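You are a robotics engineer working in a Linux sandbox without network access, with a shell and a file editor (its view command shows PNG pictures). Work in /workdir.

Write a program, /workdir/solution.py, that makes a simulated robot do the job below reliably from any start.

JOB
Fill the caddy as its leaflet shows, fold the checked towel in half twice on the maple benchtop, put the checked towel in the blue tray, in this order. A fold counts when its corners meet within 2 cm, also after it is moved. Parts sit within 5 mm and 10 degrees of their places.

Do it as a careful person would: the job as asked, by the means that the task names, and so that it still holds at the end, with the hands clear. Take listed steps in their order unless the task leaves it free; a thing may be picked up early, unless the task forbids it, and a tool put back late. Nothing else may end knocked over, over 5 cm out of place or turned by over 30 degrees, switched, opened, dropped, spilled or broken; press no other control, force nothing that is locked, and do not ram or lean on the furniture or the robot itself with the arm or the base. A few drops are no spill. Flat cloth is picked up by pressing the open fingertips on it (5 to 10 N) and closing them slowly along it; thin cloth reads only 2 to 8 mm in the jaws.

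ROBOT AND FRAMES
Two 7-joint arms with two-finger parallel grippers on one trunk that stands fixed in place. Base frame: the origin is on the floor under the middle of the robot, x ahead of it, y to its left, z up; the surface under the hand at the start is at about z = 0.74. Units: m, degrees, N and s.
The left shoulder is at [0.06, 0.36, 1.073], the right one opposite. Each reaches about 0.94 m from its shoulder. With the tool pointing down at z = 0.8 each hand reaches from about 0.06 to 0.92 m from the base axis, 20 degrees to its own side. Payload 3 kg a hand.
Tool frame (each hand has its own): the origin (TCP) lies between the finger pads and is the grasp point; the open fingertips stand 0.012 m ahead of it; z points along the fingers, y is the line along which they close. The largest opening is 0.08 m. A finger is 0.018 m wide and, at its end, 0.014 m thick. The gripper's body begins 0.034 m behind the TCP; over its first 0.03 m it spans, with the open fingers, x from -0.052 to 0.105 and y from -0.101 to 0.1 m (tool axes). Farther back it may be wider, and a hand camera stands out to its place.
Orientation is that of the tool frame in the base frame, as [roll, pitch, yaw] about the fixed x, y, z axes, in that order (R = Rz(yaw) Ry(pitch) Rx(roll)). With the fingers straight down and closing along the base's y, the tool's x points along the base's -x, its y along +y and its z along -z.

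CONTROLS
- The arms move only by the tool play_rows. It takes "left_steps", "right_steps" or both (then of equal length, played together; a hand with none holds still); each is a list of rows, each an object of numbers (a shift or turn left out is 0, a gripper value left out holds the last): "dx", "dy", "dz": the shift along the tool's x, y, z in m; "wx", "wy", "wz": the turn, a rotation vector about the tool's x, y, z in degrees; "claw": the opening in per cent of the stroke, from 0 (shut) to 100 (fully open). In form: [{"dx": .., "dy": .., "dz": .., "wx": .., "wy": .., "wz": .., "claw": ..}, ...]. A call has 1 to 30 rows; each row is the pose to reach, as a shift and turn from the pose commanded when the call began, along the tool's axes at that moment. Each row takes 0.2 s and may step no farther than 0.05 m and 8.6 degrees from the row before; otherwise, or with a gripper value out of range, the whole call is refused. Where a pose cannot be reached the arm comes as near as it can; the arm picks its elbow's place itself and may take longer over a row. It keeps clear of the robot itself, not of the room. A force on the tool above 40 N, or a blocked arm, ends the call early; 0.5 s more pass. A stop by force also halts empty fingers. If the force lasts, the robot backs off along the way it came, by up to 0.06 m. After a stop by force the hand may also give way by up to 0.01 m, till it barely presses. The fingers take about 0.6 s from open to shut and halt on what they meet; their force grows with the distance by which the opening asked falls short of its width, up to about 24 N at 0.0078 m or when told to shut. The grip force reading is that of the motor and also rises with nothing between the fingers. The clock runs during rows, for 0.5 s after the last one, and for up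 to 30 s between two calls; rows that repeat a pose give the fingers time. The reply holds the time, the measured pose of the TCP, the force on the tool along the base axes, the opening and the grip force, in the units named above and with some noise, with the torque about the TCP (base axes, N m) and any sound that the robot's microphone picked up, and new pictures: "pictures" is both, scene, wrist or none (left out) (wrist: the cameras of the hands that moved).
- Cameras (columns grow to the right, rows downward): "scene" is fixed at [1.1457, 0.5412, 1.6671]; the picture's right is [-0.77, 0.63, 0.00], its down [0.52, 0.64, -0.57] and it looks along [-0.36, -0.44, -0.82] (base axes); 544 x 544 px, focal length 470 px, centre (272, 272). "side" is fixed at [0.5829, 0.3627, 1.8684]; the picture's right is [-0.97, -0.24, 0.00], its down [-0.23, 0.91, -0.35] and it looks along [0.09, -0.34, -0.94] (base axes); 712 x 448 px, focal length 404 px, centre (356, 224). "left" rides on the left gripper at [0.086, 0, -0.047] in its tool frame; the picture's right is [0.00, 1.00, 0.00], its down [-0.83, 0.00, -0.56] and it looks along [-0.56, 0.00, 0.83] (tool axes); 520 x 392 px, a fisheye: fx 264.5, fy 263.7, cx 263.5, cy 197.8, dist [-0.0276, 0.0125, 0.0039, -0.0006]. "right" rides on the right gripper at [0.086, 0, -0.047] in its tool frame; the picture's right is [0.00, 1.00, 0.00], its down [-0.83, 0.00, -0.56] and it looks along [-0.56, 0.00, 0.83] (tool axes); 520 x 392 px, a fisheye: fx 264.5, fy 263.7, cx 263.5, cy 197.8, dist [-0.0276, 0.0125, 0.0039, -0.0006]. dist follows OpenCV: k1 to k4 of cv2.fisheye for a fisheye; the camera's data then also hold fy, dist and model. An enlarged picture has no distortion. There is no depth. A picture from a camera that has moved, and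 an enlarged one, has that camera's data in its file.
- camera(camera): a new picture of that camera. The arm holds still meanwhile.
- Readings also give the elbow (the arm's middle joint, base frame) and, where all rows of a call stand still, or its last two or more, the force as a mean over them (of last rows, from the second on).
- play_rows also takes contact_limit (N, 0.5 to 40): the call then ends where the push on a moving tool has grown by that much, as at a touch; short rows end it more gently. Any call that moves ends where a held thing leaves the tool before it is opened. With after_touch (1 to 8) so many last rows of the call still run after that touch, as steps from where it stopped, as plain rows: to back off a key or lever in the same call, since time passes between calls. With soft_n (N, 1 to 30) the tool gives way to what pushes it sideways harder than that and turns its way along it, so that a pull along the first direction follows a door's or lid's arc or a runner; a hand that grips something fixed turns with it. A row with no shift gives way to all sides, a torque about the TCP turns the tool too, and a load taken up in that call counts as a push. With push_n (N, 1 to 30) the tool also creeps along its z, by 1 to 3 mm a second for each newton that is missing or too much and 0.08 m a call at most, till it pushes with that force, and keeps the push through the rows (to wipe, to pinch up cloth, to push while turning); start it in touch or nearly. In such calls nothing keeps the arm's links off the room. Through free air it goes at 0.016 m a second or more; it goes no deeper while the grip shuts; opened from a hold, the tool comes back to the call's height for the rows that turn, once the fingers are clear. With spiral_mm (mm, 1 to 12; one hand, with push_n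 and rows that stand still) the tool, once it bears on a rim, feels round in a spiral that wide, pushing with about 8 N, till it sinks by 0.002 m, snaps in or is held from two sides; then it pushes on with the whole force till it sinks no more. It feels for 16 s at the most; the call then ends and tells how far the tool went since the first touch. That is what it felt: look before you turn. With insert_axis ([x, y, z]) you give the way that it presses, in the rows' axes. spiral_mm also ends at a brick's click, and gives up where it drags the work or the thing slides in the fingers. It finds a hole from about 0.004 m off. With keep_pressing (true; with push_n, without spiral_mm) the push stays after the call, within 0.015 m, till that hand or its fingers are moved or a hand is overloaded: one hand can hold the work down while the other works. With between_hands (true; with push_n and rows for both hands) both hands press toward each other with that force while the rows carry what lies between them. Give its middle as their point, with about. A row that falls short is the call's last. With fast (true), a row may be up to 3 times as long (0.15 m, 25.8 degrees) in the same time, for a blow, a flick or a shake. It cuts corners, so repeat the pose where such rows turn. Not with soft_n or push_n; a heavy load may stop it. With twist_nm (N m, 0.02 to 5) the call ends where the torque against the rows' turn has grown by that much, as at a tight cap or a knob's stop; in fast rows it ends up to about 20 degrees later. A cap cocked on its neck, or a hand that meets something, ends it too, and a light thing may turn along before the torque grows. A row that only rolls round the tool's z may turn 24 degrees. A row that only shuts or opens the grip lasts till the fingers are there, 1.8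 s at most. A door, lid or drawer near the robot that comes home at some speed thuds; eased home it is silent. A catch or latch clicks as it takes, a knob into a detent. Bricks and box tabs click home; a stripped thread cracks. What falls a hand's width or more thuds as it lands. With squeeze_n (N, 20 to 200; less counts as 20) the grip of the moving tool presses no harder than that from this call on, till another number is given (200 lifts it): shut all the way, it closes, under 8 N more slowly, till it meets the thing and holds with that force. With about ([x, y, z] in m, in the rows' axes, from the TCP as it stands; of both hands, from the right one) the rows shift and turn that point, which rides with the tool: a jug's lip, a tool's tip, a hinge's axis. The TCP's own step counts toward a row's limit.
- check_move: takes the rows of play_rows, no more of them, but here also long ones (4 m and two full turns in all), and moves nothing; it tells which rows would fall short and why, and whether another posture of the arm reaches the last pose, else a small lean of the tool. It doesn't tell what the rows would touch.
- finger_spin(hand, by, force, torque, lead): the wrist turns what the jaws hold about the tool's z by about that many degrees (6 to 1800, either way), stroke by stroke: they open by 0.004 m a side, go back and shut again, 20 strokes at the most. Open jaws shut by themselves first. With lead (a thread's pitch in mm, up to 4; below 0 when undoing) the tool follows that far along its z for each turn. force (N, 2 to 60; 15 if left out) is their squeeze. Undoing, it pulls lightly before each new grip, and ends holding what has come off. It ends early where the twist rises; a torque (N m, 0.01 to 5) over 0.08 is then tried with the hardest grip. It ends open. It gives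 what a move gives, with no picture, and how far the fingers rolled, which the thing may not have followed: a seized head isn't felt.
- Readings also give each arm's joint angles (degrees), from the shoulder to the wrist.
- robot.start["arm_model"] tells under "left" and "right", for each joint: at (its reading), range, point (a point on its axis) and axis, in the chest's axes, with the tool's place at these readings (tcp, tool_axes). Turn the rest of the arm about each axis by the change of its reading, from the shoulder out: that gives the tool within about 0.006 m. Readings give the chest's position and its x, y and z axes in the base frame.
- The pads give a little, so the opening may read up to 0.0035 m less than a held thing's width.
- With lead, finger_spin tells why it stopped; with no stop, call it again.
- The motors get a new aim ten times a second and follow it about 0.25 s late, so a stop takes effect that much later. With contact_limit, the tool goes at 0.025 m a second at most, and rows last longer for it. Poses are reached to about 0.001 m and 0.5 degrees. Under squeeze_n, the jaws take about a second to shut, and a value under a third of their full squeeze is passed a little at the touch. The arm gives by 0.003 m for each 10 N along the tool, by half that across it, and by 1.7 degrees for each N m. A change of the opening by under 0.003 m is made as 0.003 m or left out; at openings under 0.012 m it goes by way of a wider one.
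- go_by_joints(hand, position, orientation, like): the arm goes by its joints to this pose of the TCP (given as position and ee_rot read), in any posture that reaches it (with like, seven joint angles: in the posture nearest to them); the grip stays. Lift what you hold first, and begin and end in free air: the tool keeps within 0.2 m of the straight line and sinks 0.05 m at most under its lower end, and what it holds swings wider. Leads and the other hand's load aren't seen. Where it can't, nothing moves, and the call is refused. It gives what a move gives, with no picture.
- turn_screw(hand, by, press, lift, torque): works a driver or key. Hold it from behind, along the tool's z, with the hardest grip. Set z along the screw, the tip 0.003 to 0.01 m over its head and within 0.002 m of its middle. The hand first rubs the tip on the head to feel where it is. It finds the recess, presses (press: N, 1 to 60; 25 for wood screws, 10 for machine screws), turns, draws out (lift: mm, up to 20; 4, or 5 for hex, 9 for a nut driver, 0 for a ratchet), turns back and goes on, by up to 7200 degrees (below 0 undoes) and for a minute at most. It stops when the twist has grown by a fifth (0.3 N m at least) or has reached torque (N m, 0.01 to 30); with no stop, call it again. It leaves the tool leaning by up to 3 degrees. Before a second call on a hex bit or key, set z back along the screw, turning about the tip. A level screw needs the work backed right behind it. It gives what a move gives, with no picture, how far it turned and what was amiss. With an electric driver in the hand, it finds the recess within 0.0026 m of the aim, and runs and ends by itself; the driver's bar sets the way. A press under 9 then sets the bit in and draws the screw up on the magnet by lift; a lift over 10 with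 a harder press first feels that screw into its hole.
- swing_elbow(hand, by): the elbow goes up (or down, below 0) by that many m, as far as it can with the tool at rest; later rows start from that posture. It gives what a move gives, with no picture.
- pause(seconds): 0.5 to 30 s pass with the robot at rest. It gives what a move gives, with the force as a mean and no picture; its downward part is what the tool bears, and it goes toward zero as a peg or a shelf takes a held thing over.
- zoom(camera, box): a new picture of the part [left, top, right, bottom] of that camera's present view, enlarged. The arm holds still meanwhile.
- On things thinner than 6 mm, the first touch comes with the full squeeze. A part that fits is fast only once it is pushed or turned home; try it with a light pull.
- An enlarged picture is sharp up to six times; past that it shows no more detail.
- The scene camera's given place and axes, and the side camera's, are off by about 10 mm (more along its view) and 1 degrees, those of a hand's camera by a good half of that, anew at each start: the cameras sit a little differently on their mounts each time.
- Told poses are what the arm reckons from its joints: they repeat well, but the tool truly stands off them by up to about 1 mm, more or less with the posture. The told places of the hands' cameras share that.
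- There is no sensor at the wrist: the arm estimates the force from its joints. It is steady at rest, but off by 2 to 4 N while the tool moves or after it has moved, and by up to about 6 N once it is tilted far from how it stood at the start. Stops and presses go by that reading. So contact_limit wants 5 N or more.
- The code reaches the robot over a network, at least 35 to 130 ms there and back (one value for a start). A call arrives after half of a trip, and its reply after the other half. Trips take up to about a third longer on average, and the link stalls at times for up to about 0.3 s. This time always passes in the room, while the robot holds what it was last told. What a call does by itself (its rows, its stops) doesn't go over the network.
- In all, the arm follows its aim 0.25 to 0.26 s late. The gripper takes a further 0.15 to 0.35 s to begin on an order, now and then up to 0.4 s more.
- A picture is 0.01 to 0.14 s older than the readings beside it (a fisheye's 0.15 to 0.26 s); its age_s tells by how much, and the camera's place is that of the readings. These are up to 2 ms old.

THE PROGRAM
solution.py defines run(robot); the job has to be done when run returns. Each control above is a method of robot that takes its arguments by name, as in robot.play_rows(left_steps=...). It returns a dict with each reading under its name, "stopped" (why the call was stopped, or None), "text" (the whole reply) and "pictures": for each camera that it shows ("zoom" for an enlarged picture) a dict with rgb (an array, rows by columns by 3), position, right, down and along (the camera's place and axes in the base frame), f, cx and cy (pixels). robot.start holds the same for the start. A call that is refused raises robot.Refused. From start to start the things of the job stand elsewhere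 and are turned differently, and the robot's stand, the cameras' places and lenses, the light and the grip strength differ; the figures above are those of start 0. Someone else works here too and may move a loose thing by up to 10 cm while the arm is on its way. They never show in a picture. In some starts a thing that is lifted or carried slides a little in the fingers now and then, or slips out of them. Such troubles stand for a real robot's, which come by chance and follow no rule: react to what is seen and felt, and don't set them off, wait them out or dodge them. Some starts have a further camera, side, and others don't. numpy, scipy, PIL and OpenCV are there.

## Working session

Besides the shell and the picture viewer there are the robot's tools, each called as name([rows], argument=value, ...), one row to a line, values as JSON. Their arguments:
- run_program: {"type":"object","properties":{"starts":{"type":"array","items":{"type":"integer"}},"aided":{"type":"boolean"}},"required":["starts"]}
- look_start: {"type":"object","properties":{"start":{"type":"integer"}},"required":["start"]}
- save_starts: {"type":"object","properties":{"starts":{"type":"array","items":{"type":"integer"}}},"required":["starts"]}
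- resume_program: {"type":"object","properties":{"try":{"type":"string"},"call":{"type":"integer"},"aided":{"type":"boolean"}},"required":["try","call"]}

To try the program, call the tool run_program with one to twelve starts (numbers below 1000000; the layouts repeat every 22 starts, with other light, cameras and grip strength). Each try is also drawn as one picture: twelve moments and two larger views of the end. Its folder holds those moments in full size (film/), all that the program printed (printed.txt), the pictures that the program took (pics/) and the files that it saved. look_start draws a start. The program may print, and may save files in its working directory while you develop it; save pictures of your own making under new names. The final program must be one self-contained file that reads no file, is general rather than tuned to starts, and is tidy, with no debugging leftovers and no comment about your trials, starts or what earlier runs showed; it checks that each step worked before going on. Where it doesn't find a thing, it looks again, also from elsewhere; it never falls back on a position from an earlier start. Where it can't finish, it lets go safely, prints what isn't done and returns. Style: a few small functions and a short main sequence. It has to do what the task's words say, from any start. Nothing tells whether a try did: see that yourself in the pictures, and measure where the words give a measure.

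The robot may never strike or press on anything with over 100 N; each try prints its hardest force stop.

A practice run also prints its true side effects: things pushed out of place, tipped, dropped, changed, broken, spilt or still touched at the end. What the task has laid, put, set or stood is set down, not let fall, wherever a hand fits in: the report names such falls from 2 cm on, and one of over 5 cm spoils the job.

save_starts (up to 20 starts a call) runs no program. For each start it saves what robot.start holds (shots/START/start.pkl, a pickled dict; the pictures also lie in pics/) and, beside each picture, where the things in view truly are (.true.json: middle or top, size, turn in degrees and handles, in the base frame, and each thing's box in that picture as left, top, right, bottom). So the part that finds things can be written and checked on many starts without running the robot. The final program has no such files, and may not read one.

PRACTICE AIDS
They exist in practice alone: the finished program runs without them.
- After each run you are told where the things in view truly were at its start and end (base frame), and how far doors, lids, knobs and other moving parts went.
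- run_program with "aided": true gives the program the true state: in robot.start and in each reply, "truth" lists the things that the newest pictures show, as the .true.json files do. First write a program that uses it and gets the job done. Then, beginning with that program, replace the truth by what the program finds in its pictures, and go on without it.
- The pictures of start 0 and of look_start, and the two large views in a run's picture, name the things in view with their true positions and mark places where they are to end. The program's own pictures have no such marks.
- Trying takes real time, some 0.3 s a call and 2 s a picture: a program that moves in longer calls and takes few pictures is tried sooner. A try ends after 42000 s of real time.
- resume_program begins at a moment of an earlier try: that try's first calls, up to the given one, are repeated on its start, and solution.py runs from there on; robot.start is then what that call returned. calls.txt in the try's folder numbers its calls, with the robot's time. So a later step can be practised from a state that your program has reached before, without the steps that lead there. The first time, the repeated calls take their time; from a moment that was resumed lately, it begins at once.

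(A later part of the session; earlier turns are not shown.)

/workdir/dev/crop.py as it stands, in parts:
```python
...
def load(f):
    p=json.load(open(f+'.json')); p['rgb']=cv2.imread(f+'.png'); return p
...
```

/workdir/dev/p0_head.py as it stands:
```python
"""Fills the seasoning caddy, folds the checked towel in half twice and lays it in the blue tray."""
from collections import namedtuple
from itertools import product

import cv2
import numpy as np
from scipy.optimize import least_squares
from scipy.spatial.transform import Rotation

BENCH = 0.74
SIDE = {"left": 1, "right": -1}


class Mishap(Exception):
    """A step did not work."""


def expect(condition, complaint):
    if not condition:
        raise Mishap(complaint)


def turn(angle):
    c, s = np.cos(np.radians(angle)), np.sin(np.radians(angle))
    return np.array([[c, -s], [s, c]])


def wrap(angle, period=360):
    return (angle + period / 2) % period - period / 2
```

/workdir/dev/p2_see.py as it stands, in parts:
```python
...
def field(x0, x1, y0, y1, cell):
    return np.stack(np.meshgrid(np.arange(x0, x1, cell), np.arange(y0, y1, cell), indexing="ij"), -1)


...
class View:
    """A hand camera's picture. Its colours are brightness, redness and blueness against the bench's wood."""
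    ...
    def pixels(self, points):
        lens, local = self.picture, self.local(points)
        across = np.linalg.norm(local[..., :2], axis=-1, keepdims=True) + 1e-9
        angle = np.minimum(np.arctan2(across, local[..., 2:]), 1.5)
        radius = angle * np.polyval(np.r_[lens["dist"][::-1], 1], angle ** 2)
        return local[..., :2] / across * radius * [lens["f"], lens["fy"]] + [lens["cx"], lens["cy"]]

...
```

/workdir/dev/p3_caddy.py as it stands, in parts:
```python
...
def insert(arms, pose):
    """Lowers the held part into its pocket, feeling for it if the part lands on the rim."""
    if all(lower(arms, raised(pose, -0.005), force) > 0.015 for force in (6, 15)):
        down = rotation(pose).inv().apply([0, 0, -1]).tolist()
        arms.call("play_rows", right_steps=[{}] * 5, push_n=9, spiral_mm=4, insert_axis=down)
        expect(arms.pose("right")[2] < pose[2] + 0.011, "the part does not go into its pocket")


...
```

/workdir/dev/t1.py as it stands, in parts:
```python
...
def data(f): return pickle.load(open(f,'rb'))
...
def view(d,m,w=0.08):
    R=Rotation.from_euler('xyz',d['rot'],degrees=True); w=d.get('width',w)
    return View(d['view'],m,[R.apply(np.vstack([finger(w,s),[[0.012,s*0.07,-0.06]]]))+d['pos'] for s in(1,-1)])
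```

```bash
cd /workdir/dev; cat p3_caddy.py; cat dbg.py x1.py mk.sh sum.sh
```

```text
# Filling the caddy. A grip is a pose told from a spot's place and heading.

SEATS = {"mustard pot": (-0.0896, 0.03), "cayenne tin": (-0.0255, 0.03), "cornstarch shaker": (0.0366, 0.03),
         "salt shaker": (0.1005, 0.03), "tablespoon": (-0.0638, -0.04), "teaspoon": (0.0628, -0.04)}
PARTS_AREA = (0.5, 1.03, -0.7, 0.14)
CLEAR = BENCH + 0.19
Plan = namedtuple("Plan", "pick put goal width")


def seat(spots, name):
    return np.r_[placed(np.r_[SEATS[name], 0], spots["caddy"])[:2], 0.006, spots["caddy"][3], 0, 0]


def seated(spots, name):
    if name not in spots:
        return False
    off = spots[name] - seat(spots, name)
    return np.hypot(*off[:2]) < 0.004 and off[2] < 0.0035 and abs(wrap(off[3], SHAPES[name].symmetry)) < 8 and not off[4]


def find_lying(shape, views, last):
    """A toppled pot. Its top is the end that lies away from where its foot was."""
    stances = [(np.ptp(shape.solid[:, twist // 90]) / 2, 90, twist) for twist in range(0, shape.symmetry, 90)]
    spot, quality = find(shape, views, PARTS_AREA, stances)
    axis = turn(spot[3]) @ [shape.solid[:, 2].max(), 0]
    if (spot[:2] + axis / 2 - last[:2]) @ axis < 0:
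        spot = spot + np.r_[axis, 0, 180, 0, 0]
    return Find(spot, quality)


def locate(spots, name, views):
    """Brings the thing's spot up to date, and tells whether it was seen."""
    shape, free = SHAPES[name], name in SEATS
    finds = [fit(shape, spots[name], views, free and not spots[name][4])] if name in spots else []
    if not finds or finds[0].quality < 0.6:
        finds.append(find(shape, views, PARTS_AREA, [(0, 0, 0), (0.012, 0, 0)][:1 + free], free_height=free))
    if name in spots and free and not shape.lettered and max(found.quality for found in finds) < 0.6:
        finds.append(find_lying(shape, views, spots[name]))
    spot, quality = max(finds, key=lambda found: found.quality)
    if free and not spot[4]:
        on_caddy = room(placed(np.zeros(3), spot * [1, 1, 0, 1, 1, 1]) + [0, 0, 0.006], {"caddy": spots["caddy"]}) < 0
        spot[2] = max(spot[2], 0.006) * on_caddy
    if quality > 0.35:
        spots[name] = spot
    return quality > 0.35


def confirm(arms, name, spot):
    found = fit(SHAPES[name], spot, [arms.look("right")])
    expect(found.quality > 0.25 + 0.15 * (name != "caddy" and not spot[4]), f"the {name} is not where it should be")
    return found.spot


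def gripping(spot, grips):
    poses = np.array(grips, float)
    poses[..., :2] = poses[..., :2] @ turn(spot[3]).T
    poses[..., :4] += spot[:4] + [0, 0, BENCH, 0]
    poses[..., 3] = within_turn("right", poses[..., 3])
    return poses


def room(points, others):
    """How far the points are from the bench and the other things."""
    gap = points[..., 2] - BENCH + 0.01
    for name, spot in others.items():
        shape = SHAPES[name]
        local = (points - placed(np.zeros(3), spot)) @ Rotation.from_euler("ZYZ", spot[3:], degrees=True).as_matrix()
        for block in shape.lines[:2] if shape.symmetry == 360 else [shape.solid]:
            outside = np.maximum(block.min(0) * [1, 1, 0] - local, local - block.max(0))
            if shape.symmetry == 1:
                outside[..., 0] = np.hypot(local[..., 0], local[..., 1]) - block[:, 0].max()
            gap = np.minimum(gap, outside.max(-1))
    return gap


def ease(poses, opening, others):
    """The margin that each pose leaves to the other things and to the arm's limits."""
    points = gripper(opening) @ rotation(poses).as_matrix().transpose(0, 2, 1) + poses[:, None, :3]
    wrist = poses[:, 3] - np.degrees(np.arctan2(poses[:, 1] + 0.36, poses[:, 0] - 0.06))
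    margins = [room(points, others).min(1), 0.8 * spare_reach("right", poses) + 0.004, (150 - np.abs(wrist - 45)) / 300]
    return np.minimum(np.min(margins, 0), 0.012) - 4e-5 * np.abs(poses[:, 4:]).sum(1) - 5e-6 * np.abs(poses[:, 3])


def next_move(spots, name, others):
    """Where the part goes next, its width in the jaws, and sets of grips to take it and to leave it with."""
    shape, spot = SHAPES[name], spots[name]
    top, leans = shape.solid[:, 2].max(), range(-35, 36, 5)
    if shape.lettered:
        grips = [[[x, 0, top + 0.004, yaw, 0, roll * (1 if yaw else -1)]]
                 for x, yaw, roll in product((0.005, 0.015, 0.025), (0, 180), (10, 15, 20, 25))]
        return seat(spots, name), 0.012, zip(grips, grips)
    if not spot[4]:
        turns = [range(0, 360, 10)] if shape.symmetry == 1 else [[90], [270]]
        grips = [[[0, 0, top - depth, yaw, lean, 0] for yaw in yaws]
                 for yaws, lean, depth in product(turns, leans, (0.017, 0.013, 0.009))]
        return seat(spots, name), np.ptp(shape.solid[:, 0]), zip(grips, grips)
    width, hold = np.ptp(shape.solid[:, int(spot[5] == 0)]), top - 0.017
    places = np.insert(field(0.64, 0.71, -0.56, -0.22, 0.03).reshape(-1, 2), 2, BENCH + 0.2, 1)
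    free = min(places, key=lambda place: -min(np.linalg.norm(place[:2] - other[:2]) - 0.1 * (key == "caddy")
                                              for key, other in others.items()))
    if np.hypot(*(spot[:2] - free[:2])) < 0.07 and abs(wrap(spot[3] + 90)) < 25:
        return np.r_[spot[:2], 0, spot[3], 0, spot[5]], width, [([[hold, 0, 0.004, 0, -45, 0]], [[0, 0, hold, 0, 45, 0]])]
    grips = [[[top / 2, 0, 0.004, yaw, lean, roll]] for yaw, lean, roll in product((0, 180), leans[2:-2], (-15, 0, 15))]
    return np.r_[free[:2] + [0, 0.03], spot[2], -90, spot[4:]], width, zip(grips, grips)


def plan_move(spots, name):
    others = {key: spot for key, spot in spots.items() if key != name}
    goal, width, choices = next_move(spots, name, others)
    best = -np.inf
    for picks, puts in choices:
        start, end = gripping(spots[name], picks), gripping(goal, puts)
        taking, leaving = ease(start, width + 0.016, others)[:, None], ease(end, width + 0.008, others)
        merit = np.minimum(taking, leaving) + 0.1 * (taking + leaving) - 1e-5 * np.abs(start[:, 3:4] - end[:, 3])
        merit -= 0.4 * picks[0][2]
        if merit.max() > best:
            pick, put = np.unravel_index(merit.argmax(), merit.shape)
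            best, plan = merit.max(), Plan(picks[pick], puts[put], goal, width)
    return plan


def holds_part(arms, width):
    return abs(arms.width("right") - width + 0.002) < 0.006


def pick_up(arms, spots, name, plan):
    arms.move({"right": [at_height(gripping(spots[name], plan.pick), CLEAR)]}, opening=plan.width + 0.016, hold=2)
    spots[name] = confirm(arms, name, spots[name])
    pose = gripping(spots[name], plan.pick)
    arms.move({"right": [raised(pose, 0.04)]}, step=0.02, hold=2)
    expect(np.hypot(*(confirm(arms, name, spots[name]) - spots[name])[:2]) < 0.005, f"the {name} has moved")
    expect(lower(arms, pose, 8) < 0.004, f"something is in the way to the {name}")
    arms.grip(["right"], 0)
    expect(holds_part(arms, plan.width), f"the fingers missed the {name}")
    return pose


def lower(arms, pose, force=6):
    """Goes gently down to the pose, and tells how far above it the hand came to rest."""
    arms.move({"right": [pose]}, step=0.005, contact_limit=force)
    return arms.pose("right")[2] - pose[2]


def carry(arms, pose, width, above):
    here = arms.pose("right")
    level = max(BENCH + 0.105 + pose[2] - BENCH, here[2])
    arms.move({"right": [at_height(here, level)]}, step=0.015)
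    arms.move({"right": [at_height(pose, level), raised(pose, above)]}, step=0.025, hold=2)
    expect(holds_part(arms, width), "the part has slipped out")


def insert(arms, pose):
    """Lowers the held part into its pocket, feeling for it if the part lands on the rim."""
    if all(lower(arms, raised(pose, -0.005), force) > 0.015 for force in (6, 15)):
        down = rotation(pose).inv().apply([0, 0, -1]).tolist()
        arms.call("play_rows", right_steps=[{}] * 5, push_n=9, spiral_mm=4, insert_axis=down)
        expect(arms.pose("right")[2] < pose[2] + 0.011, "the part does not go into its pocket")


def let_go(arms, width):
    arms.grip(["right"], min(width + 0.008, 0.08))
    arms.move({"right": [at_height(arms.pose("right"), CLEAR)]}, step=0.02, hold=2)


def move_part(arms, spots, name):
    """Takes the part to its pocket; a toppled one is first laid ready and stood up, one move at a time."""
    plan, into_caddy = plan_move(spots, name), not spots[name][4]
    taken, goal = pick_up(arms, spots, name, plan), plan.goal
    try:
        carry(arms, gripping(goal, plan.put), plan.width, 0.035)
        if into_caddy:
            spots["caddy"] = confirm(arms, "caddy", spots["caddy"])
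            goal = seat(spots, name)
            arms.move({"right": [raised(gripping(goal, plan.put), 0.032)]}, hold=1)
            insert(arms, gripping(goal, plan.put))
        else:
            lower(arms, raised(gripping(goal, plan.put), -0.005))
    except Mishap:
        spots[name][:2] += arms.pose("right")[:2] - taken[:2]
        arms.grip(["right"], 0)
        if holds_part(arms, plan.width):
            carry(arms, taken, plan.width, 0.035)
            lower(arms, raised(taken, -0.005))
        raise
    spots[name] = goal
    let_go(arms, plan.width)
    spots[name] = confirm(arms, name, goal)


def fill_caddy(arms):
    spots = {}
    for attempt in range(14):
        views = arms.overlook("right", -0.28 + (0, 0, 0.08, -0.12)[attempt % 4])
        if "caddy" not in spots:
            spots["caddy"] = calibrate(SHAPES["caddy"], views, PARTS_AREA)
        seen = [name for name in ("caddy", *SEATS) if locate(spots, name, views)]
        loose = [name for name in SEATS if name not in seen or not seated(spots, name)]
        if not loose:
            return
        try:
            for name in loose:
                expect("caddy" in seen and name in seen, f"the caddy or the {name} was not seen")
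                move_part(arms, spots, name)
                if not seated(spots, name):
                    break
        except Mishap as mishap:
            print(f"Looking again: {mishap}.")
            let_go(arms, arms.width("right"))
    raise Mishap("not in the caddy: " + ", ".join(loose))


# ---------------- development logging ----------------
import pickle, time, functools
np.set_printoptions(precision=3, suppress=True, linewidth=200)
LOG, TRUTH, T0 = [], {}, time.time()
NAMES={'mustard pot':'wholegrain mustard pot','cayenne tin':'cayenne tin','cornstarch shaker':'cornstarch shaker','salt shaker':'small salt shaker','tablespoon':'tablespoon scoop','teaspoon':'teaspoon scoop','caddy':'seasoning caddy','tray':'blue tray'}
NOTE = open('note.txt', 'w')
def note(*a):
    print(*a, file=NOTE, flush=True)
_call = Arms.call
def _logged(self, control, **k):
    import sys
    r = _call(self, control, **k)
    self.n = getattr(self, 'n', 0) + 1
    global ARMS; ARMS = self
    tr = r.get('truth') or []
    for t in (tr['things'] if isinstance(tr, dict) else tr): TRUTH[t['name']] = t
    who = []; f = sys._getframe(1)
    while f and len(who) < 6:
        if f.f_code.co_name not in ('wrapped', 'move', 'look', '<listcomp>', '<dictcomp>', '<genexpr>'): who.append(f.f_code.co_name)
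        f = f.f_back
    if control == 'camera':
        h = k['camera']
        LOG.append(dict(n=self.n, tag=who[0], who=who, cam=h, view=r['pictures'][h], truth=dict(TRUTH), pos=self.reading[h+'_position'], rot=self.reading[h+'_ee_rot'], width=self.width(h), mount=self.mounts[h], reading={a: b for a, b in self.reading.items() if a not in ('pictures', 'truth', 'text')}))
        note(self.n, 'look', len(LOG) - 1, h, who[:2])
    elif r.get('stopped') or 'spiral_mm' in k or 'push_n' in k:
        note(self.n, r['t'], who[:2], (r.get('stopped') or '')[:110], r['text'][:400] if 'spiral_mm' in k else '')
    return r
Arms.call = _logged
def trace(name, show):
    inner = globals()[name]
    def wrapped(*a, **k):
        try: r = inner(*a, **k)
        except Mishap as m:
            note('   !!', name, m); raise
        note('  ', name, *show(r, *a)); return r
    globals()[name] = wrapped
def versus(name, s):
    t = TRUTH.get(NAMES[name])
    if not t or s is None: return ''
    c = placed(np.array([0, 0, t['size'][2] / 2]), s)
    return 'err', ((c - t['centre']) * 1000).round(1).tolist(), round(wrap(s[3] - t['yaw'], SHAPES[name].symmetry), 1), t['tilt']
_fit = fit
def fit(*a, **k):
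    global LASTQ
    r = _fit(*a, **k); LASTQ = round(r.quality, 2); return r
trace('locate', lambda r, spots, name, views: (name, r, spots.get(name), round(_fit(SHAPES[name], spots[name], views).quality, 2) if name in spots else '', *versus(name, spots.get(name))))
trace('confirm', lambda r, arms, name, spot: (name, LASTQ, ((r - spot)[:4] * [1000, 1000, 1000, 1]).round(1), *versus(name, r)))
trace('plan_move', lambda r, spots, name: (name, gripping(spots[name], r.pick), gripping(r.goal, r.put)))
trace('lower', lambda r, arms, *a: (round(r * 1000, 1), arms.width('right')))
def logged_run(job):
    def run(robot):
        try: job(robot)
        finally:
            pickle.dump(LOG, open('data.pkl', 'wb')); print('real', round(time.time() - T0), 'sim', ARMS.reading['t'])
    return run
@logged_run
def run(robot):
    arms = Arms(robot)
    arms.park("right"); arms.park("left")
    try: fill_caddy(arms)
    except Mishap as m: print('FAILED', m)
    arms.move({"right": [[0.68, 0.04, 1.0, 90, -25, 0]]}, hold=2); arms.look("right")
    arms.park("right")
    note('tray', *versus('tray', calibrate(SHAPES["tray"], arms.overlook("left", 0.39), (0.5, 1.05, 0.1, 0.7)) - [0, 0, 0, 90, 0, 0]), arms.mounts['left'] * 1000, arms.mounts['right'] * 1000)
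    arms.move({"left": [[0.70, 0.12, 1.0, -90, -25, 0]]}, hold=2); arms.look("left")
#!/bin/bash
# mk.sh [x-file]: no argument = final program; else logging + that experiment
cd /workdir/dev
if [ -z "$1" ]; then cat p[0-9]_*.py > ../solution.py; else cat p[0-9]_*.py dbg.py "$@" > ../solution.py; fi
python -c "import ast;ast.parse(open('../solution.py').read())"; wc -l ../solution.py
#!/bin/bash
for d in /workdir/runs/$1_*; do echo "== $(basename $d) $(cat $d/printed.txt | tr '\n' ' ' | cut -c1-400)"; awk '/^   lower/{printf "%s ",$2} END{print ""}' $d/note.txt; grep -E '!!|False|^tray|spiral|left the tool' $d/note.txt | cut -c1-200; echo "surveys: $(grep -c 'locate caddy' $d/note.txt)"; done
```

```bash
cd /workdir/dev; cat base.py; for f in cloth0 cloth1 cloth2; do echo "#### $f"; cat $f.py; done
```

```text
import numpy as np, cv2, pickle, time
from scipy.spatial.transform import Rotation as Rot
TABLE=0.74
SIDE={'left':1,'right':-1}
def rotation(pose):
    pose=np.asarray(pose,float)
    return Rot.from_euler('ZYX',pose[...,3:]+[180,0,180],degrees=True)
def turn(a):
    c,s=np.cos(np.radians(a)),np.sin(np.radians(a)); return np.array([[c,-s],[s,c]])
class Bot:
    def __init__(s,robot): s.aim={}; s.robot=robot; s.r=robot.start; s.T={}; s.note(robot.start)
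    def note(s,r):
        tr=r.get('truth') or []
        for t in (tr['things'] if isinstance(tr,dict) else tr): s.T[t['name']]=t
    def pose(s,h):
        ro,pi,ya=s.r[h+'_ee_rot']; low=-180-45*SIDE[h]
        p=np.r_[s.r[h+'_position'],(ya-180-low)%360+low,pi,ro%360-180]
        if h in s.aim and (rotation(s.aim[h]).inv()*rotation(p)).magnitude()<0.035: p[3:]=s.aim[h][3:]
        return p
    def call(s,name,**k):
        r=getattr(s.robot,name)(**k)
        if 'left_position' in r: s.r=r
        if r.get('stopped'): print('   stopped:',r['stopped'][:75])
        s.note(r)
        return r
    def rows(s,h,path,claws):
        p0=s.pose(h); back=Rot.from_euler('xyz',s.r[h+'_ee_rot'],degrees=True).inv(); out=[]; s.aim[h]=np.array(path[-1],float)
        for p,c in zip(path,claws):
            row=dict(zip(('dx','dy','dz','wx','wy','wz'),map(float,np.r_[back.apply(p[:3]-p0[:3]),(back*rotation(p)).as_rotvec(degrees=True)])))
            if c is not None: row['claw']=float(c/0.08*100)
            out.append(row)
        return out
    def go(s,goals,step=0.04,claw=None,hold=0,**k):
        legs={h:np.vstack([s.pose(h),g]) for h,g in goals.items()}
        n=np.max([np.maximum(np.linalg.norm(np.diff(w[:,:3],axis=0),axis=1)/step,np.abs(np.diff(w[:,3:],axis=0)).sum(1)/7.5) for w in legs.values()],0)
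        ts=np.concatenate([i+np.arange(1,m+1)/m for i,m in enumerate(np.maximum(np.ceil(n),1))]+[[len(n)]*hold])
        paths={h:np.array([np.interp(ts,np.arange(len(w)),c) for c in w.T]).T for h,w in legs.items()}
        for i in range(0,len(ts),30):
            r=s.call('play_rows',**{h+'_steps':s.rows(h,p[i:i+30],[claw]*30) for h,p in paths.items()},**k)
            if r['stopped']: break
        for h,p in paths.items():
            if not r['stopped'] and not k and np.linalg.norm(s.pose(h)[:3]-p[-1,:3])>0.009: print("SHORT",h,p[-1],s.pose(h),stretch(h,p[-1]))
        return r
    def grip(s,hs,w,**k):
        return s.call('play_rows',**{h+'_steps':[{'claw':w/0.08*100}]*2 for h in hs.split()},**k)
    def show(s,tag,*hs):
        for h in hs: print(tag,'t',s.r['t'],h,s.pose(h).round(4).tolist(),'F',s.r[h+'_contact_force'],'w',s.r[h+'_gripper_width'],s.r[h+'_grip_force'],'q4,7',s.r[h+'_joint angles'][3::3])
    def towel(s,tag='',cam='scene',box=None):
        s.T.pop('checked towel',0)
        r=s.call('zoom',camera=cam,box=box) if box else s.call('camera',camera=cam)
        t=s.T.get('checked towel')
        if t:
            print(tag,'towel',t['own_corners'],t['lies_open'],t['top_z'],{k:v for k,v in t.items() if k not in('own_corners','lies_open','top_z','name','box','corners','centre')}); return np.array(t['own_corners'])
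def up(p,dz): return np.asarray(p,float)+[0,0,dz,0,0,0]
def stretch(h,poses):
    poses=np.atleast_2d(poses); z=rotation(poses).apply([0,0,1])
    d=poses[:,:3]-0.207*z-[0.06,0.36*SIDE[h],1.073]
    a=(d*z).sum(1)
    return np.hypot(a,np.linalg.norm(d-a[:,None]*z,axis=1)-0.088)
#### cloth0
BOX=[120,180,400,460]
def pinch(b,poses,w,force=7,n=10,quiet=True):
    b.go({h:[up(p,0.04)] for h,p in poses.items()},claw=w)
    for h,p in poses.items():
        b.go({h:[up(p,0.012)]},step=0.02)
        b.go({h:[up(p,-0.008)]},step=0.004,contact_limit=5)
        if not quiet: b.show(' touch',h)
        b.call('play_rows',push_n=force,**{h+'_steps':[{'claw':w/0.08*100}]*3+[{'claw':w/0.08*100*(1-(i+1)/n)} for i in range(n)]+[{'claw':0}]*3})
        b.show(' pinched',h)
def goto(b,*ps,**k):
    b.go({h:[p[h] for p in ps] for h in ps[0]},**k); print('   t',b.r['t'],'w',b.r['left_gripper_width'],b.r['right_gripper_width'],'F',b.r['left_contact_force'],b.r['right_contact_force'])
def pair(x,y,z,a,half,yl=45,yr=135,pitch=0):
    d=turn(a)@[0,half]
    return {'left':[x+d[0],y+d[1],z,a+yl,pitch,0],'right':[x-d[0],y-d[1],z,a+yr,pitch,0]}
def leaning(h,x,y,z,yaw,limit=0.70):
    d=np.array([x-0.06,y-0.36*SIDE[h]]); d/=np.linalg.norm(d)
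    for lean in range(0,61,2):
        R=Rot.from_rotvec(np.array([d[1],-d[0],0])*lean,degrees=True)*rotation([0,0,0,yaw,0,0])
        a,p,r=R.as_euler('ZYX',degrees=True)
        pose=np.array([x,y,z,yaw+(a-yaw)%360-180,p,r%360-180])
        if stretch(h,pose)[0]<limit: break
    return pose
def lpair(x,y,z,a,half,yl=45,yr=135):
    return {h:leaning(h,*p[:4]) for h,p in pair(x,y,z,a,half,yl,yr).items()}
def unpinch(b,h,w=0.044,force=4,slide=0.5):
    b.go({h:[up(b.pose(h),-0.015)]},step=0.004,contact_limit=5)
    b.call('play_rows',push_n=force,**{h+'_steps':[{'claw':w/0.08*100*t,'dy':w*slide*t} for t in np.arange(1,9)/8]}); b.show(' unpinched',h)
#### cloth1
def pinch2(b,poses,w=0.036,force=7,n=10,slide=0.0):
    b.go({h:[up(p,0.04),up(p,0.012)] for h,p in poses.items()},claw=w,step=0.03)
    for h,p in poses.items():
        b.go({h:[up(p,-0.008)]},step=0.004,contact_limit=5)
    t=np.r_[0,0,0,np.arange(1,n+1)/n,1,1,1]
    b.call('play_rows',push_n=force,**{h+'_steps':[{'claw':w/0.08*100*(1-s),'dy':-w*slide*s} for s in t] for h in poses})
    b.show(' pinched',*poses)
def unpinch2(b,hs,w=0.044,force=4,slide=0.5):
    for h in hs: b.go({h:[up(b.pose(h),-0.015)]},step=0.004,contact_limit=5)
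    b.call('play_rows',push_n=force,**{h+'_steps':[{'claw':w/0.08*100*t,'dy':w*slide*t} for t in np.arange(1,9)/8] for h in hs}); b.show(' unpinched',*hs)
def ends(x,y,z,a,half,pl=0,pr=None):
    d=turn(a)@[0,half]
    return {'left':np.array([x+d[0],y+d[1],z,a-90,pl,0]),'right':np.array([x-d[0],y-d[1],z,a+90,pl if pr is None else pr,0])}
def can(b,ps):
    r=b.robot.check_move(**{h+'_steps':b.rows(h,[p[h] for p in ps],[None]*30) for h in ps[0]}); return r['text']
def face(h,x,y,z,tilt,spin=0): return np.array([x,y,z,-90*SIDE[h],spin,-tilt*SIDE[h]])
def cams(b): b.call('camera',camera='right'); b.call('camera',camera='left')
def joints(b,h,p,like):
    p=np.asarray(p,float); b.aim[h]=p
    return b.call('go_by_joints',hand=h,position=p[:3].tolist(),orientation=rotation(p).as_euler('xyz',degrees=True).tolist(),like=like)
def post(b,tag=''): print(tag,b.r['t'],*[(np.round(b.r[h+'_joint angles']).astype(int).tolist(),np.round(b.r[h+'_elbow'],2).tolist()) for h in SIDE])
#### cloth2
OUT=[-40,60,58,140,-145,65,35]
def face(h,x,y,z,tilt,splay=9):
    s=SIDE[h]; t=np.radians(tilt)
    return np.array([x,y,z,s*(splay*np.sin(t)-90),-splay*np.cos(t),-tilt*s])
def overhang(c): return np.hypot(0.53-c[0],max(0.741-c[2],0))*np.sign(0.53-c[0])
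def outline(b):
    t=b.T['checked towel']; print('   outline',t['corners']); return np.array(t['corners'])
def level(x,y,z,spin=0): return np.array([x,y,z,90,spin,90.])
def spread(c): return round(1000*max(np.linalg.norm(p-q) for p in c for q in c),1)
```

```bash
cd /workdir/dev; for f in e23 e28 e29 e31 e32 e33; do echo "#### $f"; cat $f.py; done; cat t1.py; cat dm.py
```

```text
#### e23
def run(robot):
    b=Bot(robot); t0=time.time(); S,D=0.042,0.032
    b.go({'left':[[0.5,0.45,1.0,-180,0,0]]})
    c=b.towel('0','scene',BOX)
    R=np.array([c[0,0]+S,c[0,1]-D,0.753,0,0,0])
    b.go({'right':[up(R,0.1)]}); pinch2(b,{'right':R})
    goto(b,{'right':up(R,0.025)},{'right':[0.625,0.10,0.785,15,0,0]},step=0.015)
    c=b.towel('1','scene',BOX)
    d=c[3,:2]-c[0,:2]; a=np.degrees(np.arctan2(d[1],d[0])); print('a',a)
    L=np.r_[c[3,:2]+turn(a)@[-S,-D],0.753,a-180,0,0]
    while stretch('left',up(L,-0.005))[0]>0.712: L[4]-=1
    print(L,stretch('left',L))
    b.go({'left':[up(L,0.1)]}); b.call('camera',camera='left'); pinch2(b,{'left':L})
    b.towel('1','scene',BOX); b.call('camera',camera='left')
    H=0.154-S; Y=0.045
    P=lambda x,y,z,a:lpair(x,y,z,a,H,-90,90)
    goto(b,{h:up(b.pose(h),0.04) for h in SIDE},step=0.02)
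    goto(b,P(0.70,0.10,0.90,-60),P(0.66,0.06,1.05,-30),P(0.60,Y,1.14,0),step=0.02)
    b.towel('3','scene',[120,40,480,400])
    goto(b,P(0.48,Y,1.12,0),P(0.48,Y,0.93,0),step=0.03)
    goto(b,P(0.62,Y,0.90,0),P(0.76,Y,0.83,0),P(0.815,Y,0.78,0),step=0.02)
    b.towel('4','scene',BOX); b.call('camera',camera='right');b.call('camera',camera='left')
    print(time.time()-t0,b.r['t'])
#### e28
def run(robot):
    b=Bot(robot); t0=time.time(); S=0.016; GX=0.515; K={'left':3,'right':0}
    goto(b,{h:b.pose(h)+[0.012,0,0,0,-15,0] for h in SIDE},step=0.008)
    b.grip('left right',0.04)
    goto(b,{h:up(b.pose(h),0.06) for h in SIDE},step=0.012)
    c=b.towel('0','scene',BOX)
    Y={'left':c[2,1]-S,'right':c[1,1]+S}
    P=lambda x,z,t:{h:face(h,x,Y[h],z,t) for h in SIDE}
    goto(b,P(0.60,0.92,0),claw=0.045)
    for h in SIDE: joints(b,h,face(h,0.48,Y[h],0.85,50),OUT)
    post(b); c=b.towel('0','scene',BOX); cams(b)
    goto(b,P(0.46,0.76,75),P(0.49,0.745,80))
    goto(b,P(GX,0.743,80),step=0.01)
    b.grip('left right',0); b.show('grip',*SIDE)
    c=b.towel('1','scene',BOX); depth={'left':GX-c[2,0],'right':GX-c[1,0]}
    goto(b,P(0.53,0.80,60),P(0.55,0.95,20),P(0.48,1.13,0),step=0.03); post(b)
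    goto(b,P(0.48,0.93,0),P(0.62,0.90,0),P(0.78,0.84,10),step=0.025)
    for x in(0.845,0.855,0.865):
        goto(b,P(x,0.80,24),step=0.012); c=b.towel('3','scene',BOX); o=[overhang(c[0]),overhang(c[3])]; print(x,o)
        if np.mean(o)<0.024: break
    goto(b,P(0.78,0.875,10),P(0.685,0.92,0),step=0.02)
    c=b.towel('peak','scene',BOX); cams(b)
    goto(b,P(0.62,0.865,25),step=0.015); post(b)
    goto(b,P(0.555,0.805,50),step=0.015); post(b)
    c=b.towel('4','scene',BOX)
    G={h:face(h,0.53-overhang(c[K[h]])+depth[h]+0.006-0.004*SIDE[h],Y[h],0.768,65) for h in SIDE}; print(G)
    goto(b,G,step=0.01)
    b.towel('5','scene',BOX); cams(b)
    b.grip('left right',0.012)
    goto(b,{h:b.pose(h)+[-0.035,0,0.01,0,0,0] for h in SIDE},step=0.008)
    c=b.towel('6','scene',BOX); cams(b); post(b)
    print(time.time()-t0,b.r['t'])
#### e29
def run(robot):
    b=Bot(robot); t0=time.time(); K={'left':3,'right':0}
    Y={h:b.pose(h)[1] for h in SIDE}; X={h:0.0 for h in SIDE}
    P=lambda x,z,t,k=1:{h:face(h,x+k*X[h],Y[h],z,t) for h in SIDE}
    for i in range(3):
        goto(b,P(0.78,0.85,10),P(0.835,0.815,20),step=0.02); c=b.towel('drag','scene',BOX)
        goto(b,P(0.77,0.875,10),P(0.685,0.91,0,0),step=0.025)
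        c=b.towel('peak','scene',BOX); cams(b)
        o={h:overhang(c[K[h]]) for h in SIDE}; print(o,X)
        if max(o.values())<0.022: break
        for h in SIDE: X[h]+=o[h]-0.018
    goto(b,P(0.62,0.865,25,0),P(0.555,0.805,50,0),step=0.015); post(b)
    c=b.towel('4','scene',BOX)
    print(time.time()-t0,b.r['t'])
#### e31
def run(robot):
    b=Bot(robot); t0=time.time(); K={'left':3,'right':0}; J={'left':2,'right':1}
    c=b.towel('peak','scene',BOX)
    lead={'left':0.004,'right':0.001}
    dy=np.mean(c[[0,3],1])-np.mean(c[[1,2],1])+0.006
    Y={h:b.pose(h)[1]+dy for h in SIDE}; X={h:0.53-overhang(c[K[h]])+lead[h]+0.003-0.0035*SIDE[h] for h in SIDE}
    P=lambda x,z,t:{h:face(h,X[h]+x,Y[h],z,t) for h in SIDE}
    goto(b,P(0.105,0.89,25),P(0.045,0.84,50),step=0.015); b.towel('4','scene',BOX)
    goto(b,P(0.012,0.795,65),step=0.01); b.towel('4','scene',BOX)
    goto(b,P(0,0.765,72),step=0.008)
    b.towel('5','scene',BOX); cams(b)
    b.grip('left right',0.012)
    goto(b,P(-0.035,0.77,72),step=0.008)
    c=b.towel('6','scene',BOX); cams(b); post(b); outline(b)
    print(time.time()-t0,b.r['t'])
#### e32
def level(x,y,z,spin=0): return np.array([x,y,z,90,spin,90.])
def run(robot):
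    b=Bot(robot); t0=time.time(); h='right'; GX=0.515
    c=b.towel('0','scene',BOX); o=outline(b)
    right=c[:2,1].min(); left=c[2:,1].max(); far=o[1]
    y0=right+0.018
    goto(b,{'left':face('left',0.48,0.2,0.90,40),h:level(0.47,y0,0.75)},claw=0.04); post(b)
    goto(b,{h:level(GX,y0,0.744)},step=0.01)
    b.grip(h,0); b.show('grip',h); c=b.towel('1','scene',BOX)
    w=0.040; L=np.array([far[0]-0.022,far[1]+0.026-w/2,0.756,-180,0,0])
    goto(b,{'left':[0.62,0.1,0.95,-135,0,0]},{'left':up(L,0.10)}); b.call('camera',camera='left'); post(b)
    b.go({'left':[up(L,0.012)]},claw=w,step=0.03); b.call('camera',camera='left')
    b.go({'left':[up(L,-0.008)]},step=0.004,contact_limit=5); b.show('touch','left')
    t=np.r_[0,0,0,np.arange(1,11)/10,1,1,1]
    b.call('play_rows',push_n=6,left_steps=[{'claw':w/0.08*100*(1-s),'dy':-w*0.5*s} for s in t]); b.show('pinched','left')
    c=b.towel('1','scene',BOX); b.call('camera',camera='left')
    yl=b.pose('left')[1]; y1=left-0.018-0.008; x1=GX+c[2:,0].min()-c[:2,0].min()
    m=(y0+y1)/2; r=(y1-y0)/2
    def arc(a):
        s,co=np.sin(np.radians(a)),np.cos(np.radians(a))
        return {h:level(GX+(x1-GX)*a/180,m-r*co,0.748+0.016*a/180+0.9*r*s,-a),'left':np.array([L[0],m+0.003-(m+0.003-yl)*co,0.76+0.015*a/180+0.9*(m-yl)*s,-180,0,max(a-90,0)/90*25])}
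    for a0 in (0,45,90,135):
        goto(b,*[arc(a) for a in np.arange(a0+7.5,a0+46,7.5)])
        b.towel('2','scene',BOX); b.call('camera',camera='left')
    b.call('camera',camera='right'); post(b)
    b.grip('left',0.02); goto(b,{'left':b.pose('left')+[0,0.03,0.02,0,0,0]},{'left':[0.62,0.22,0.92,-180,0,0]},step=0.015)
    b.towel('3','scene',BOX); cams(b)
    b.grip(h,0.012); b.towel('4','scene',BOX)
    goto(b,{h:b.pose(h)+[-0.035,0,0.0,0,0,0]},step=0.008)
    b.towel('6','scene',BOX); cams(b); outline(b)
    print(time.time()-t0,b.r['t'])
#### e33
def run(robot):
    b=Bot(robot); t0=time.time(); h='left'; GX=0.515; IN=0.05
    b.aim['right']=level(0,0,0,-180); p=b.pose('right')
    goto(b,{'right':level(0.46,0.1,0.85,-150)},{'right':level(0.48,-0.25,0.95,0)}); post(b)
    joints(b,'right',[0.5,-0.36,1.05,0,0,0],[0,0,0,125,0,58,0])
    c=b.towel('0','scene',BOX); o=outline(b); tray=b.T['blue tray']; print(tray)
    y0=c[:,1].max()-IN
    joints(b,h,face(h,0.48,y0,0.85,50),OUT); b.call('camera',camera=h)
    goto(b,{h:face(h,0.46,y0,0.76,75)},{h:face(h,0.485,y0,0.746,80)},claw=0.05)
    goto(b,{h:face(h,GX,y0,0.744,80)},step=0.01)
    b.grip(h,0); b.show('grip',h); c=b.towel('1','scene',BOX); print(spread(c))
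    goto(b,{h:face(h,0.55,y0,0.81,55)},{h:face(h,0.60,y0,0.90,25)},{h:face(h,0.66,y0,1.0,5)},step=0.02)
    c=b.towel('hang','scene',BOX); print(spread(c)); b.call('camera',camera=h); outline(b)
    a=tray['yaw']+90
    def T(u,z,t): 
        p=face(h,0,0,z,t); p[3]+=a; p[:2]=tray['centre'][:2]+turn(a)@[u,0.078-IN]; return p
    TB=[240,240,540,540]
    goto(b,{h:T(0.02,1.0,0)},{h:T(0.07,0.97,0)},step=0.03)
    c=b.towel('hang','scene',TB); print(spread(c)); b.call('camera',camera=h); outline(b)
    goto(b,{h:T(0.06,0.93,0)},{h:T(0.0,0.87,10)},step=0.015)
    c=b.towel('lay','scene',TB); print(spread(c)); b.call('camera',camera=h); outline(b)
    goto(b,{h:T(-0.055,0.81,20)},{h:T(-0.085,0.77,25)},step=0.012)
    c=b.towel('laid','scene',TB); print(spread(c)); b.call('camera',camera=h); outline(b)
    b.grip(h,0.03)
    goto(b,{h:T(-0.10,0.80,25)},{h:T(-0.10,0.95,0)},step=0.012)
    c=b.towel('end','scene',TB); print(spread(c)); b.call('camera',camera=h); outline(b)
    print(time.time()-t0,b.r['t'])
import sys,glob,pickle,time
exec(open('/workdir/dev/p0_head.py').read()+open('/workdir/dev/p1_arms.py').read()+open('/workdir/dev/p2_see.py').read())
np.set_printoptions(precision=1,suppress=True,linewidth=220)
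NAMES={'mustard pot':'wholegrain mustard pot','cayenne tin':'cayenne tin','cornstarch shaker':'cornstarch shaker','salt shaker':'small salt shaker','tablespoon':'tablespoon scoop','teaspoon':'teaspoon scoop','caddy':'seasoning caddy','tray':'blue tray'}
SHORT=dict(zip('mustard tin starch salt tbsp tsp'.split(),NAMES))
RUNS=sorted(glob.glob('runs/04[12]_*/data.pkl'))
def data(f): return pickle.load(open(f,'rb'))
def true(d,k):
    t=d['truth'][NAMES[k]]; return np.r_[t['centre'][:2],t['foot_top_z'][0]-0.74,t['yaw']+90*(k=='tray'),0,0]
def err(s,t,sym):
    e=s-t; return np.r_[e[:2]*1000,wrap(e[3],sym) if sym>1 else 0]
def crop(v,spot,z,r,n=200):
    g=field(-r,r-1e-9,-r,r-1e-9,2*r/n)[::-1,::-1]@turn(spot[3]+90).T+spot[:2]
    uv=v.pixels(np.insert(g,2,0.74+z,-1)).astype('f4')
    return cv2.remap(np.ascontiguousarray(v.picture['rgb'][...,::-1]),uv,None,cv2.INTER_CUBIC)

def view(d,m,w=0.08):
    R=Rotation.from_euler('xyz',d['rot'],degrees=True); w=d.get('width',w)
    return View(d['view'],m,[R.apply(np.vstack([finger(w,s),[[0.012,s*0.07,-0.06]]]))+d['pos'] for s in(1,-1)])
import sys,pickle,cv2,numpy as np
# dm.py run tags cols size
D=pickle.load(open(f'runs/{sys.argv[1]}/data.pkl','rb')); tags=sys.argv[2].split(','); cols,size=int(sys.argv[3]),int(sys.argv[4])
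ims=[]
for i,d in enumerate(D):
    if d['tag'] in tags or str(i) in tags:
        im=cv2.resize(np.ascontiguousarray(d['view']['rgb'][...,::-1]),(size,size*392//520),interpolation=cv2.INTER_AREA); cv2.putText(im,f"{i} {d['tag']} {d.get('k') or d['cam']}",(4,14),0,0.5,(0,255,255),1); ims.append(im)
while len(ims)%cols: ims.append(ims[0]*0)
cv2.imwrite('view/m.png',np.vstack([np.hstack(ims[i:i+cols]) for i in range(0,len(ims),cols)]))
```

View /workdir/start0/pics/000_scene.png

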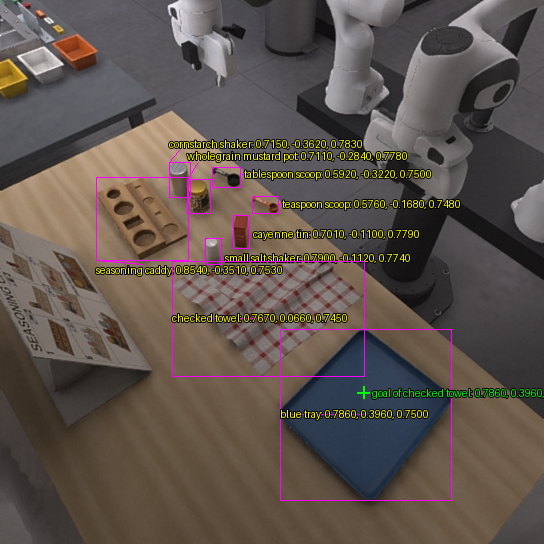

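```bash
cd /workdir; cat > dev/t6.py <<'EOF'
exec(open('/workdir/dev/t1.py').read())
ims=[]
for f in sorted(glob.glob('runs/045_*/data.pkl'))[:6]:
    D=data(f)
    r=[d for d in D if d['cam']=='right'][-1]; l=D[-1]
    row=[]
    for d in (r,l):
        v=view(d,d['mount'])
        g=field(0.5,1.0,-0.2,0.3,0.002)[::-1,::-1]
        uv=v.pixels(np.insert(g,2,0.745,-1)).astype('f4')
        row.append(cv2.remap(np.ascontiguousarray(v.picture['rgb'][...,::-1]),uv,None,cv2.INTER_CUBIC))
    ims.append(np.vstack(row))
    print(f,l['truth']['checked towel']['own_corners'])
cv2.imwrite('view/m.png',np.hstack(ims))
EOF
python dev/t6.py; ls runs | tail -30; ls runs/036_start0 runs/036_start0/pics | head -50
```

```text
runs/045_start0/data.pkl [[0.588, 0.21, 0.744], [0.809, 0.107, 0.763], [0.916, -0.11, 0.741], [0.9, 0.207, 0.741]]
runs/045_start1/data.pkl [[0.588, 0.21, 0.744], [0.809, 0.107, 0.763], [0.916, -0.11, 0.741], [0.9, 0.207, 0.741]]
runs/045_start2/data.pkl [[0.588, 0.21, 0.744], [0.809, 0.107, 0.763], [0.916, -0.11, 0.741], [0.9, 0.207, 0.741]]
runs/045_start3/data.pkl [[0.588, 0.21, 0.744], [0.809, 0.107, 0.763], [0.916, -0.11, 0.741], [0.9, 0.207, 0.741]]
runs/045_start5/data.pkl [[0.588, 0.21, 0.744], [0.809, 0.107, 0.763], [0.916, -0.11, 0.741], [0.9, 0.208, 0.741]]
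runs/045_start7/data.pkl [[0.588, 0.21, 0.744], [0.809, 0.107, 0.763], [0.916, -0.11, 0.741], [0.9, 0.207, 0.741]]
033_start0
034_start0
035_start0
036_start0
037_start0
038_start0
039_start0
040_start0
040_start1
040_start2
041_start3
041_start4
042_start10
042_start11
042_start12
042_start13
042_start15
042_start17
042_start19
042_start7
043_start10
043_start19
044_start10
044_start19
045_start0
045_start1
045_start2
045_start3
045_start5
045_start7
runs/036_start0:
calls.txt
film
film.png
pics
printed.txt
solution.py

runs/036_start0/pics:
170_left.json
170_left.png
171_zoom.json
171_zoom.png
173_zoom.json
173_zoom.png
175_zoom.json
175_zoom.png
177_zoom.json
177_zoom.png
178_right.json
178_right.png
179_left.json
179_left.png
183_zoom.json
183_zoom.png
184_right.json
184_right.png
185_left.json
185_left.png
```

View /workdir/view/m.png

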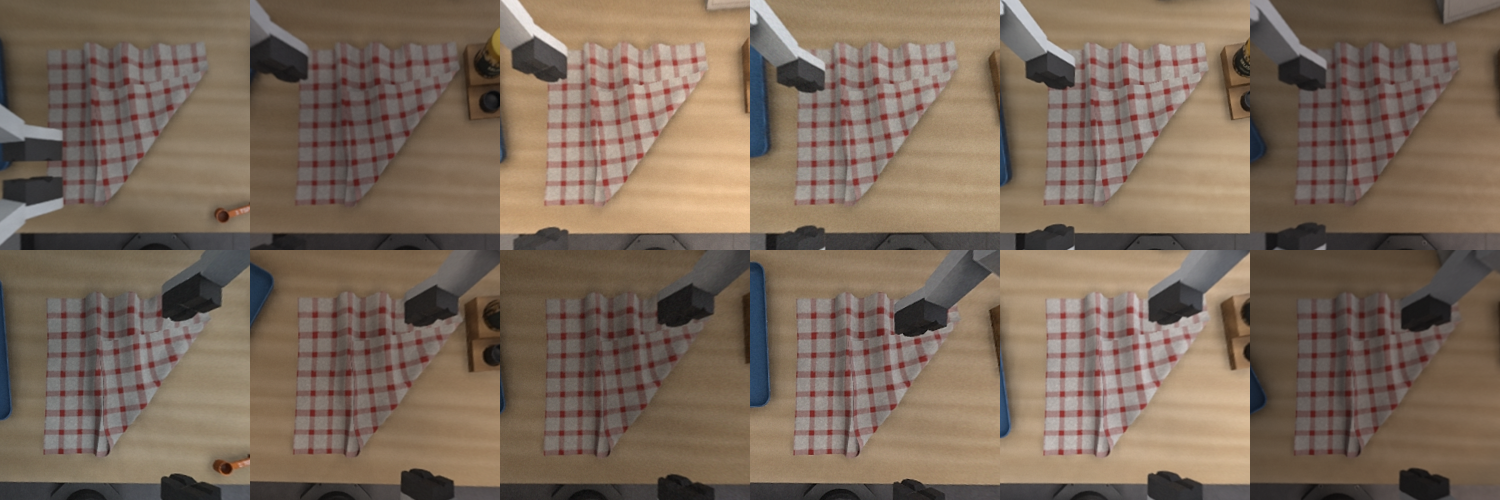

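```bash
cd /workdir; for r in 028 034 036 037 038; do echo "== $r"; ls runs/${r}_start0/pics/*.png | grep -v zoom | xargs -n1 basename | tr '\n' ' '; echo; done; cat runs/036_start0/pics/178_right.json; echo; cat runs/036_start0/printed.txt | cut -c1-260; cat runs/037_start0/printed.txt | grep -v '^   t' | cut -c1-230
```

```text
== 028
107_scene.png 119_left.png 125_left.png 133_right.png 134_left.png 
== 034
161_right.png 162_left.png 167_right.png 168_left.png 
== 036
170_left.png 178_right.png 179_left.png 184_right.png 185_left.png 
== 037
186_left.png 194_left.png 196_left.png 201_left.png 204_left.png 207_left.png 210_left.png 213_left.png 214_right.png 219_right.png 220_left.png 225_right.png 226_left.png 
== 038
227_left.png 233_left.png 241_left.png 244_left.png 247_left.png 250_left.png 255_left.png 
{"position": [0.4575, -0.1653, 0.7834], "right": [-0.3108, 0.0017, -0.9504], "down": [-0.4042, 0.9049, 0.1337], "along": [0.8602, 0.4258, -0.2806], "f": 264.5, "cx": 263.5, "cy": 197.8, "fy": 263.7, "dist": [-0.0276, 0.0125, 0.0039, -0.0006], "model": "fisheye", "age_s": 0.203}
peak towel [[0.509, -0.109, 0.737], [0.684, -0.107, 0.911], [0.684, 0.209, 0.916], [0.517, 0.206, 0.736]] 0.56 0.917 {}
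   t 205.9 w 0.002 0.002 F [0.6, -0.3, -1.5] [1.2, 0.7, 1.9]
4 towel [[0.509, -0.109, 0.737], [0.561, -0.103, 0.841], [0.56, 0.212, 0.844], [0.517, 0.206, 0.736]] 0.5 0.845 {}
   t 207.8 w 0.002 0.002 F [1.6, -0.8, -2.7] [0.5, 0.2, 1.6]
4 towel [[0.509, -0.109, 0.737], [0.528, -0.103, 0.794], [0.527, 0.213, 0.797], [0.517, 0.206, 0.736]] 0.5 0.798 {}
   t 209.5 w 0.002 0.002 F [2.0, 0.2, -1.1] [1.4, 0.0, 2.0]
5 towel [[0.509, -0.109, 0.737], [0.515, -0.103, 0.765], [0.515, 0.212, 0.767], [0.517, 0.206, 0.736]] 0.52 0.768 {}
   t 212.8 w 0.0119 0.0119 F [2.6, 0.2, -1.5] [-0.4, 1.1, 3.7]
6 towel [[0.51, -0.109, 0.733], [0.511, -0.104, 0.736], [0.509, 0.212, 0.74], [0.517, 0.206, 0.737]] 0.52 0.757 {}
 212.8 ([3, 35, 28, 150, -141, 83, 76], [0.3, 0.31, 1.29]) ([-1, 48, 44, 140, -136, 93, 64], [0.34, -0.31, 1.24])
   outline [[0.51, -0.109, 0.733], [0.697, -0.103, 0.745], [0.699, 0.217, 0.754], [0.509, 0.212, 0.74]]
65.27775120735168 212.8
0 towel [[0.51, -0.109, 0.733], [0.511, -0.104, 0.736], [0.509, 0.212, 0.74], [0.517, 0.206, 0.737]] 0.52 0.757 {}
   outline [[0.51, -0.109, 0.733], [0.697, -0.103, 0.745], [0.699, 0.217, 0.754], [0.509, 0.212, 0.74]]
 214.9 ([-10, -1, 30, 151, -104, 22, 32], [0.13, 0.33, 1.39]) ([13, 55, 30, 140, -149, 112, 75], [0.34, -0.25, 1.2])
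grip t 218.1 right [0.5145, -0.0911, 0.7438, 90.0, 0.0, 90.0] F [0.0, 0.9, 1.2] w 0.0026 24.1 q4,7 [134.5, 76.9]
1 towel [[0.508, -0.109, 0.744], [0.51, -0.104, 0.745], [0.509, 0.212, 0.74], [0.517, 0.206, 0.737]] 0.52 0.757 {}
 222.8 ([13, 64, 41, 63, -40, 67, -128], [0.35, 0.24, 1.16]) ([17, 54, 23, 134, -149, 104, 77], [0.34, -0.24, 1.2])
   stopped: stopped in row 6 (left hand): the force on the tool changed by as much as w
touch t 226.0 left [0.6753, -0.0975, 0.7553, -180.0, 0.0, 0.0] F [-0.6, -0.1, 0.2] w 0.0399 0.0 q4,7 [58.6, -127.0]
pinched t 229.8 left [0.6753, -0.0791, 0.7569, -180.0, 0.0, 0.0] F [-1.5, -2.5, 6.6] w 0.0083 12.7 q4,7 [64.3, -126.7]
1 towel [[0.509, -0.109, 0.744], [0.51, -0.104, 0.745], [0.511, 0.211, 0.741], [0.518, 0.205, 0.738]] 0.51 0.757 {}
2 towel [[0.51, -0.064, 0.854], [0.511, -0.059, 0.85], [0.512, 0.212, 0.741], [0.518, 0.205, 0.738]] 0.44 0.854 {}
2 towel [[0.509, 0.048, 0.9], [0.51, 0.049, 0.892], [0.512, 0.213, 0.74], [0.518, 0.206, 0.738]] 0.3 0.9 {}
2 towel [[0.51, 0.16, 0.863], [0.511, 0.154, 0.856], [0.512, 0.213, 0.74], [0.518, 0.207, 0.738]] 0.27 0.863 {}
2 towel [[0.511, 0.207, 0.764], [0.512, 0.196, 0.763], [0.512, 0.213, 0.74], [0.518, 0.207, 0.738]] 0.25 0.778 {}
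 237.9 ([-4, 51, 31, 93, -55, 64, -126], [0.35, 0.34, 1.21]) ([53, 63, 13, 91, -122, 86, -118], [0.24, -0.1, 1.14])
3 towel [[0.511, 0.207, 0.764], [0.512, 0.196, 0.763], [0.512, 0.213, 0.74], [0.518, 0.207, 0.738]] 0.26 0.776 {}
4 towel [[0.504, 0.213, 0.762], [0.507, 0.203, 0.76], [0.512, 0.213, 0.739], [0.518, 0.207, 0.738]] 0.26 0.768 {}
6 towel [[0.503, 0.217, 0.741], [0.508, 0.213, 0.74], [0.511, 0.213, 0.739], [0.517, 0.207, 0.739]] 0.27 0.766 {}
   outline [[0.691, 0.067, 0.752], [0.701, 0.208, 0.753], [0.503, 0.217, 0.741], [0.501, 0.065, 0.746]]
198.48923802375793 245.9
```

```bash
cd /workdir; cat > dev/t7.py <<'EOF'
exec(open('/workdir/dev/t1.py').read())
import json
M={'left':np.array([-1.104,-5.036,1.163,-11.909,2.515,0.753])/1000,'right':np.array([-5.604,0.9,5.99,-0.061,3.02,-6.731])/1000}
def old(run,name):
    p=json.load(open(f'runs/{run}/pics/{name}.json')); p['rgb']=cv2.imread(f'runs/{run}/pics/{name}.png')[...,::-1]
    for k in('position','right','down','along'): p[k]=np.array(p[k])
    return View(p,M[name.split('_')[1]],[])
def ortho(v,area,z=0.002,cell=0.0015):
    g=field(*area,cell)[::-1,::-1]
    uv=v.pixels(np.insert(g,2,0.74+z,-1)).astype('f4')
    return cv2.remap(np.ascontiguousarray(v.picture['rgb'][...,::-1]),uv,None,cv2.INTER_CUBIC)
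if __name__=='__main__':
    L=[('034_start0','168_left'),('034_start0','167_right'),('028_start0','134_left')]
    vs=[old(*l) for l in L]
    top=np.hstack([v.picture['rgb'][...,::-1] for v in vs])
    bot=np.hstack([cv2.resize(ortho(v,(0.45,0.80,-0.2,0.28),cell=0.001),(520,380)) for v in vs])
    cv2.imwrite('view/m.png',np.vstack([top,bot]))
EOF
python dev/t7.py
```

```text
(no output)
```

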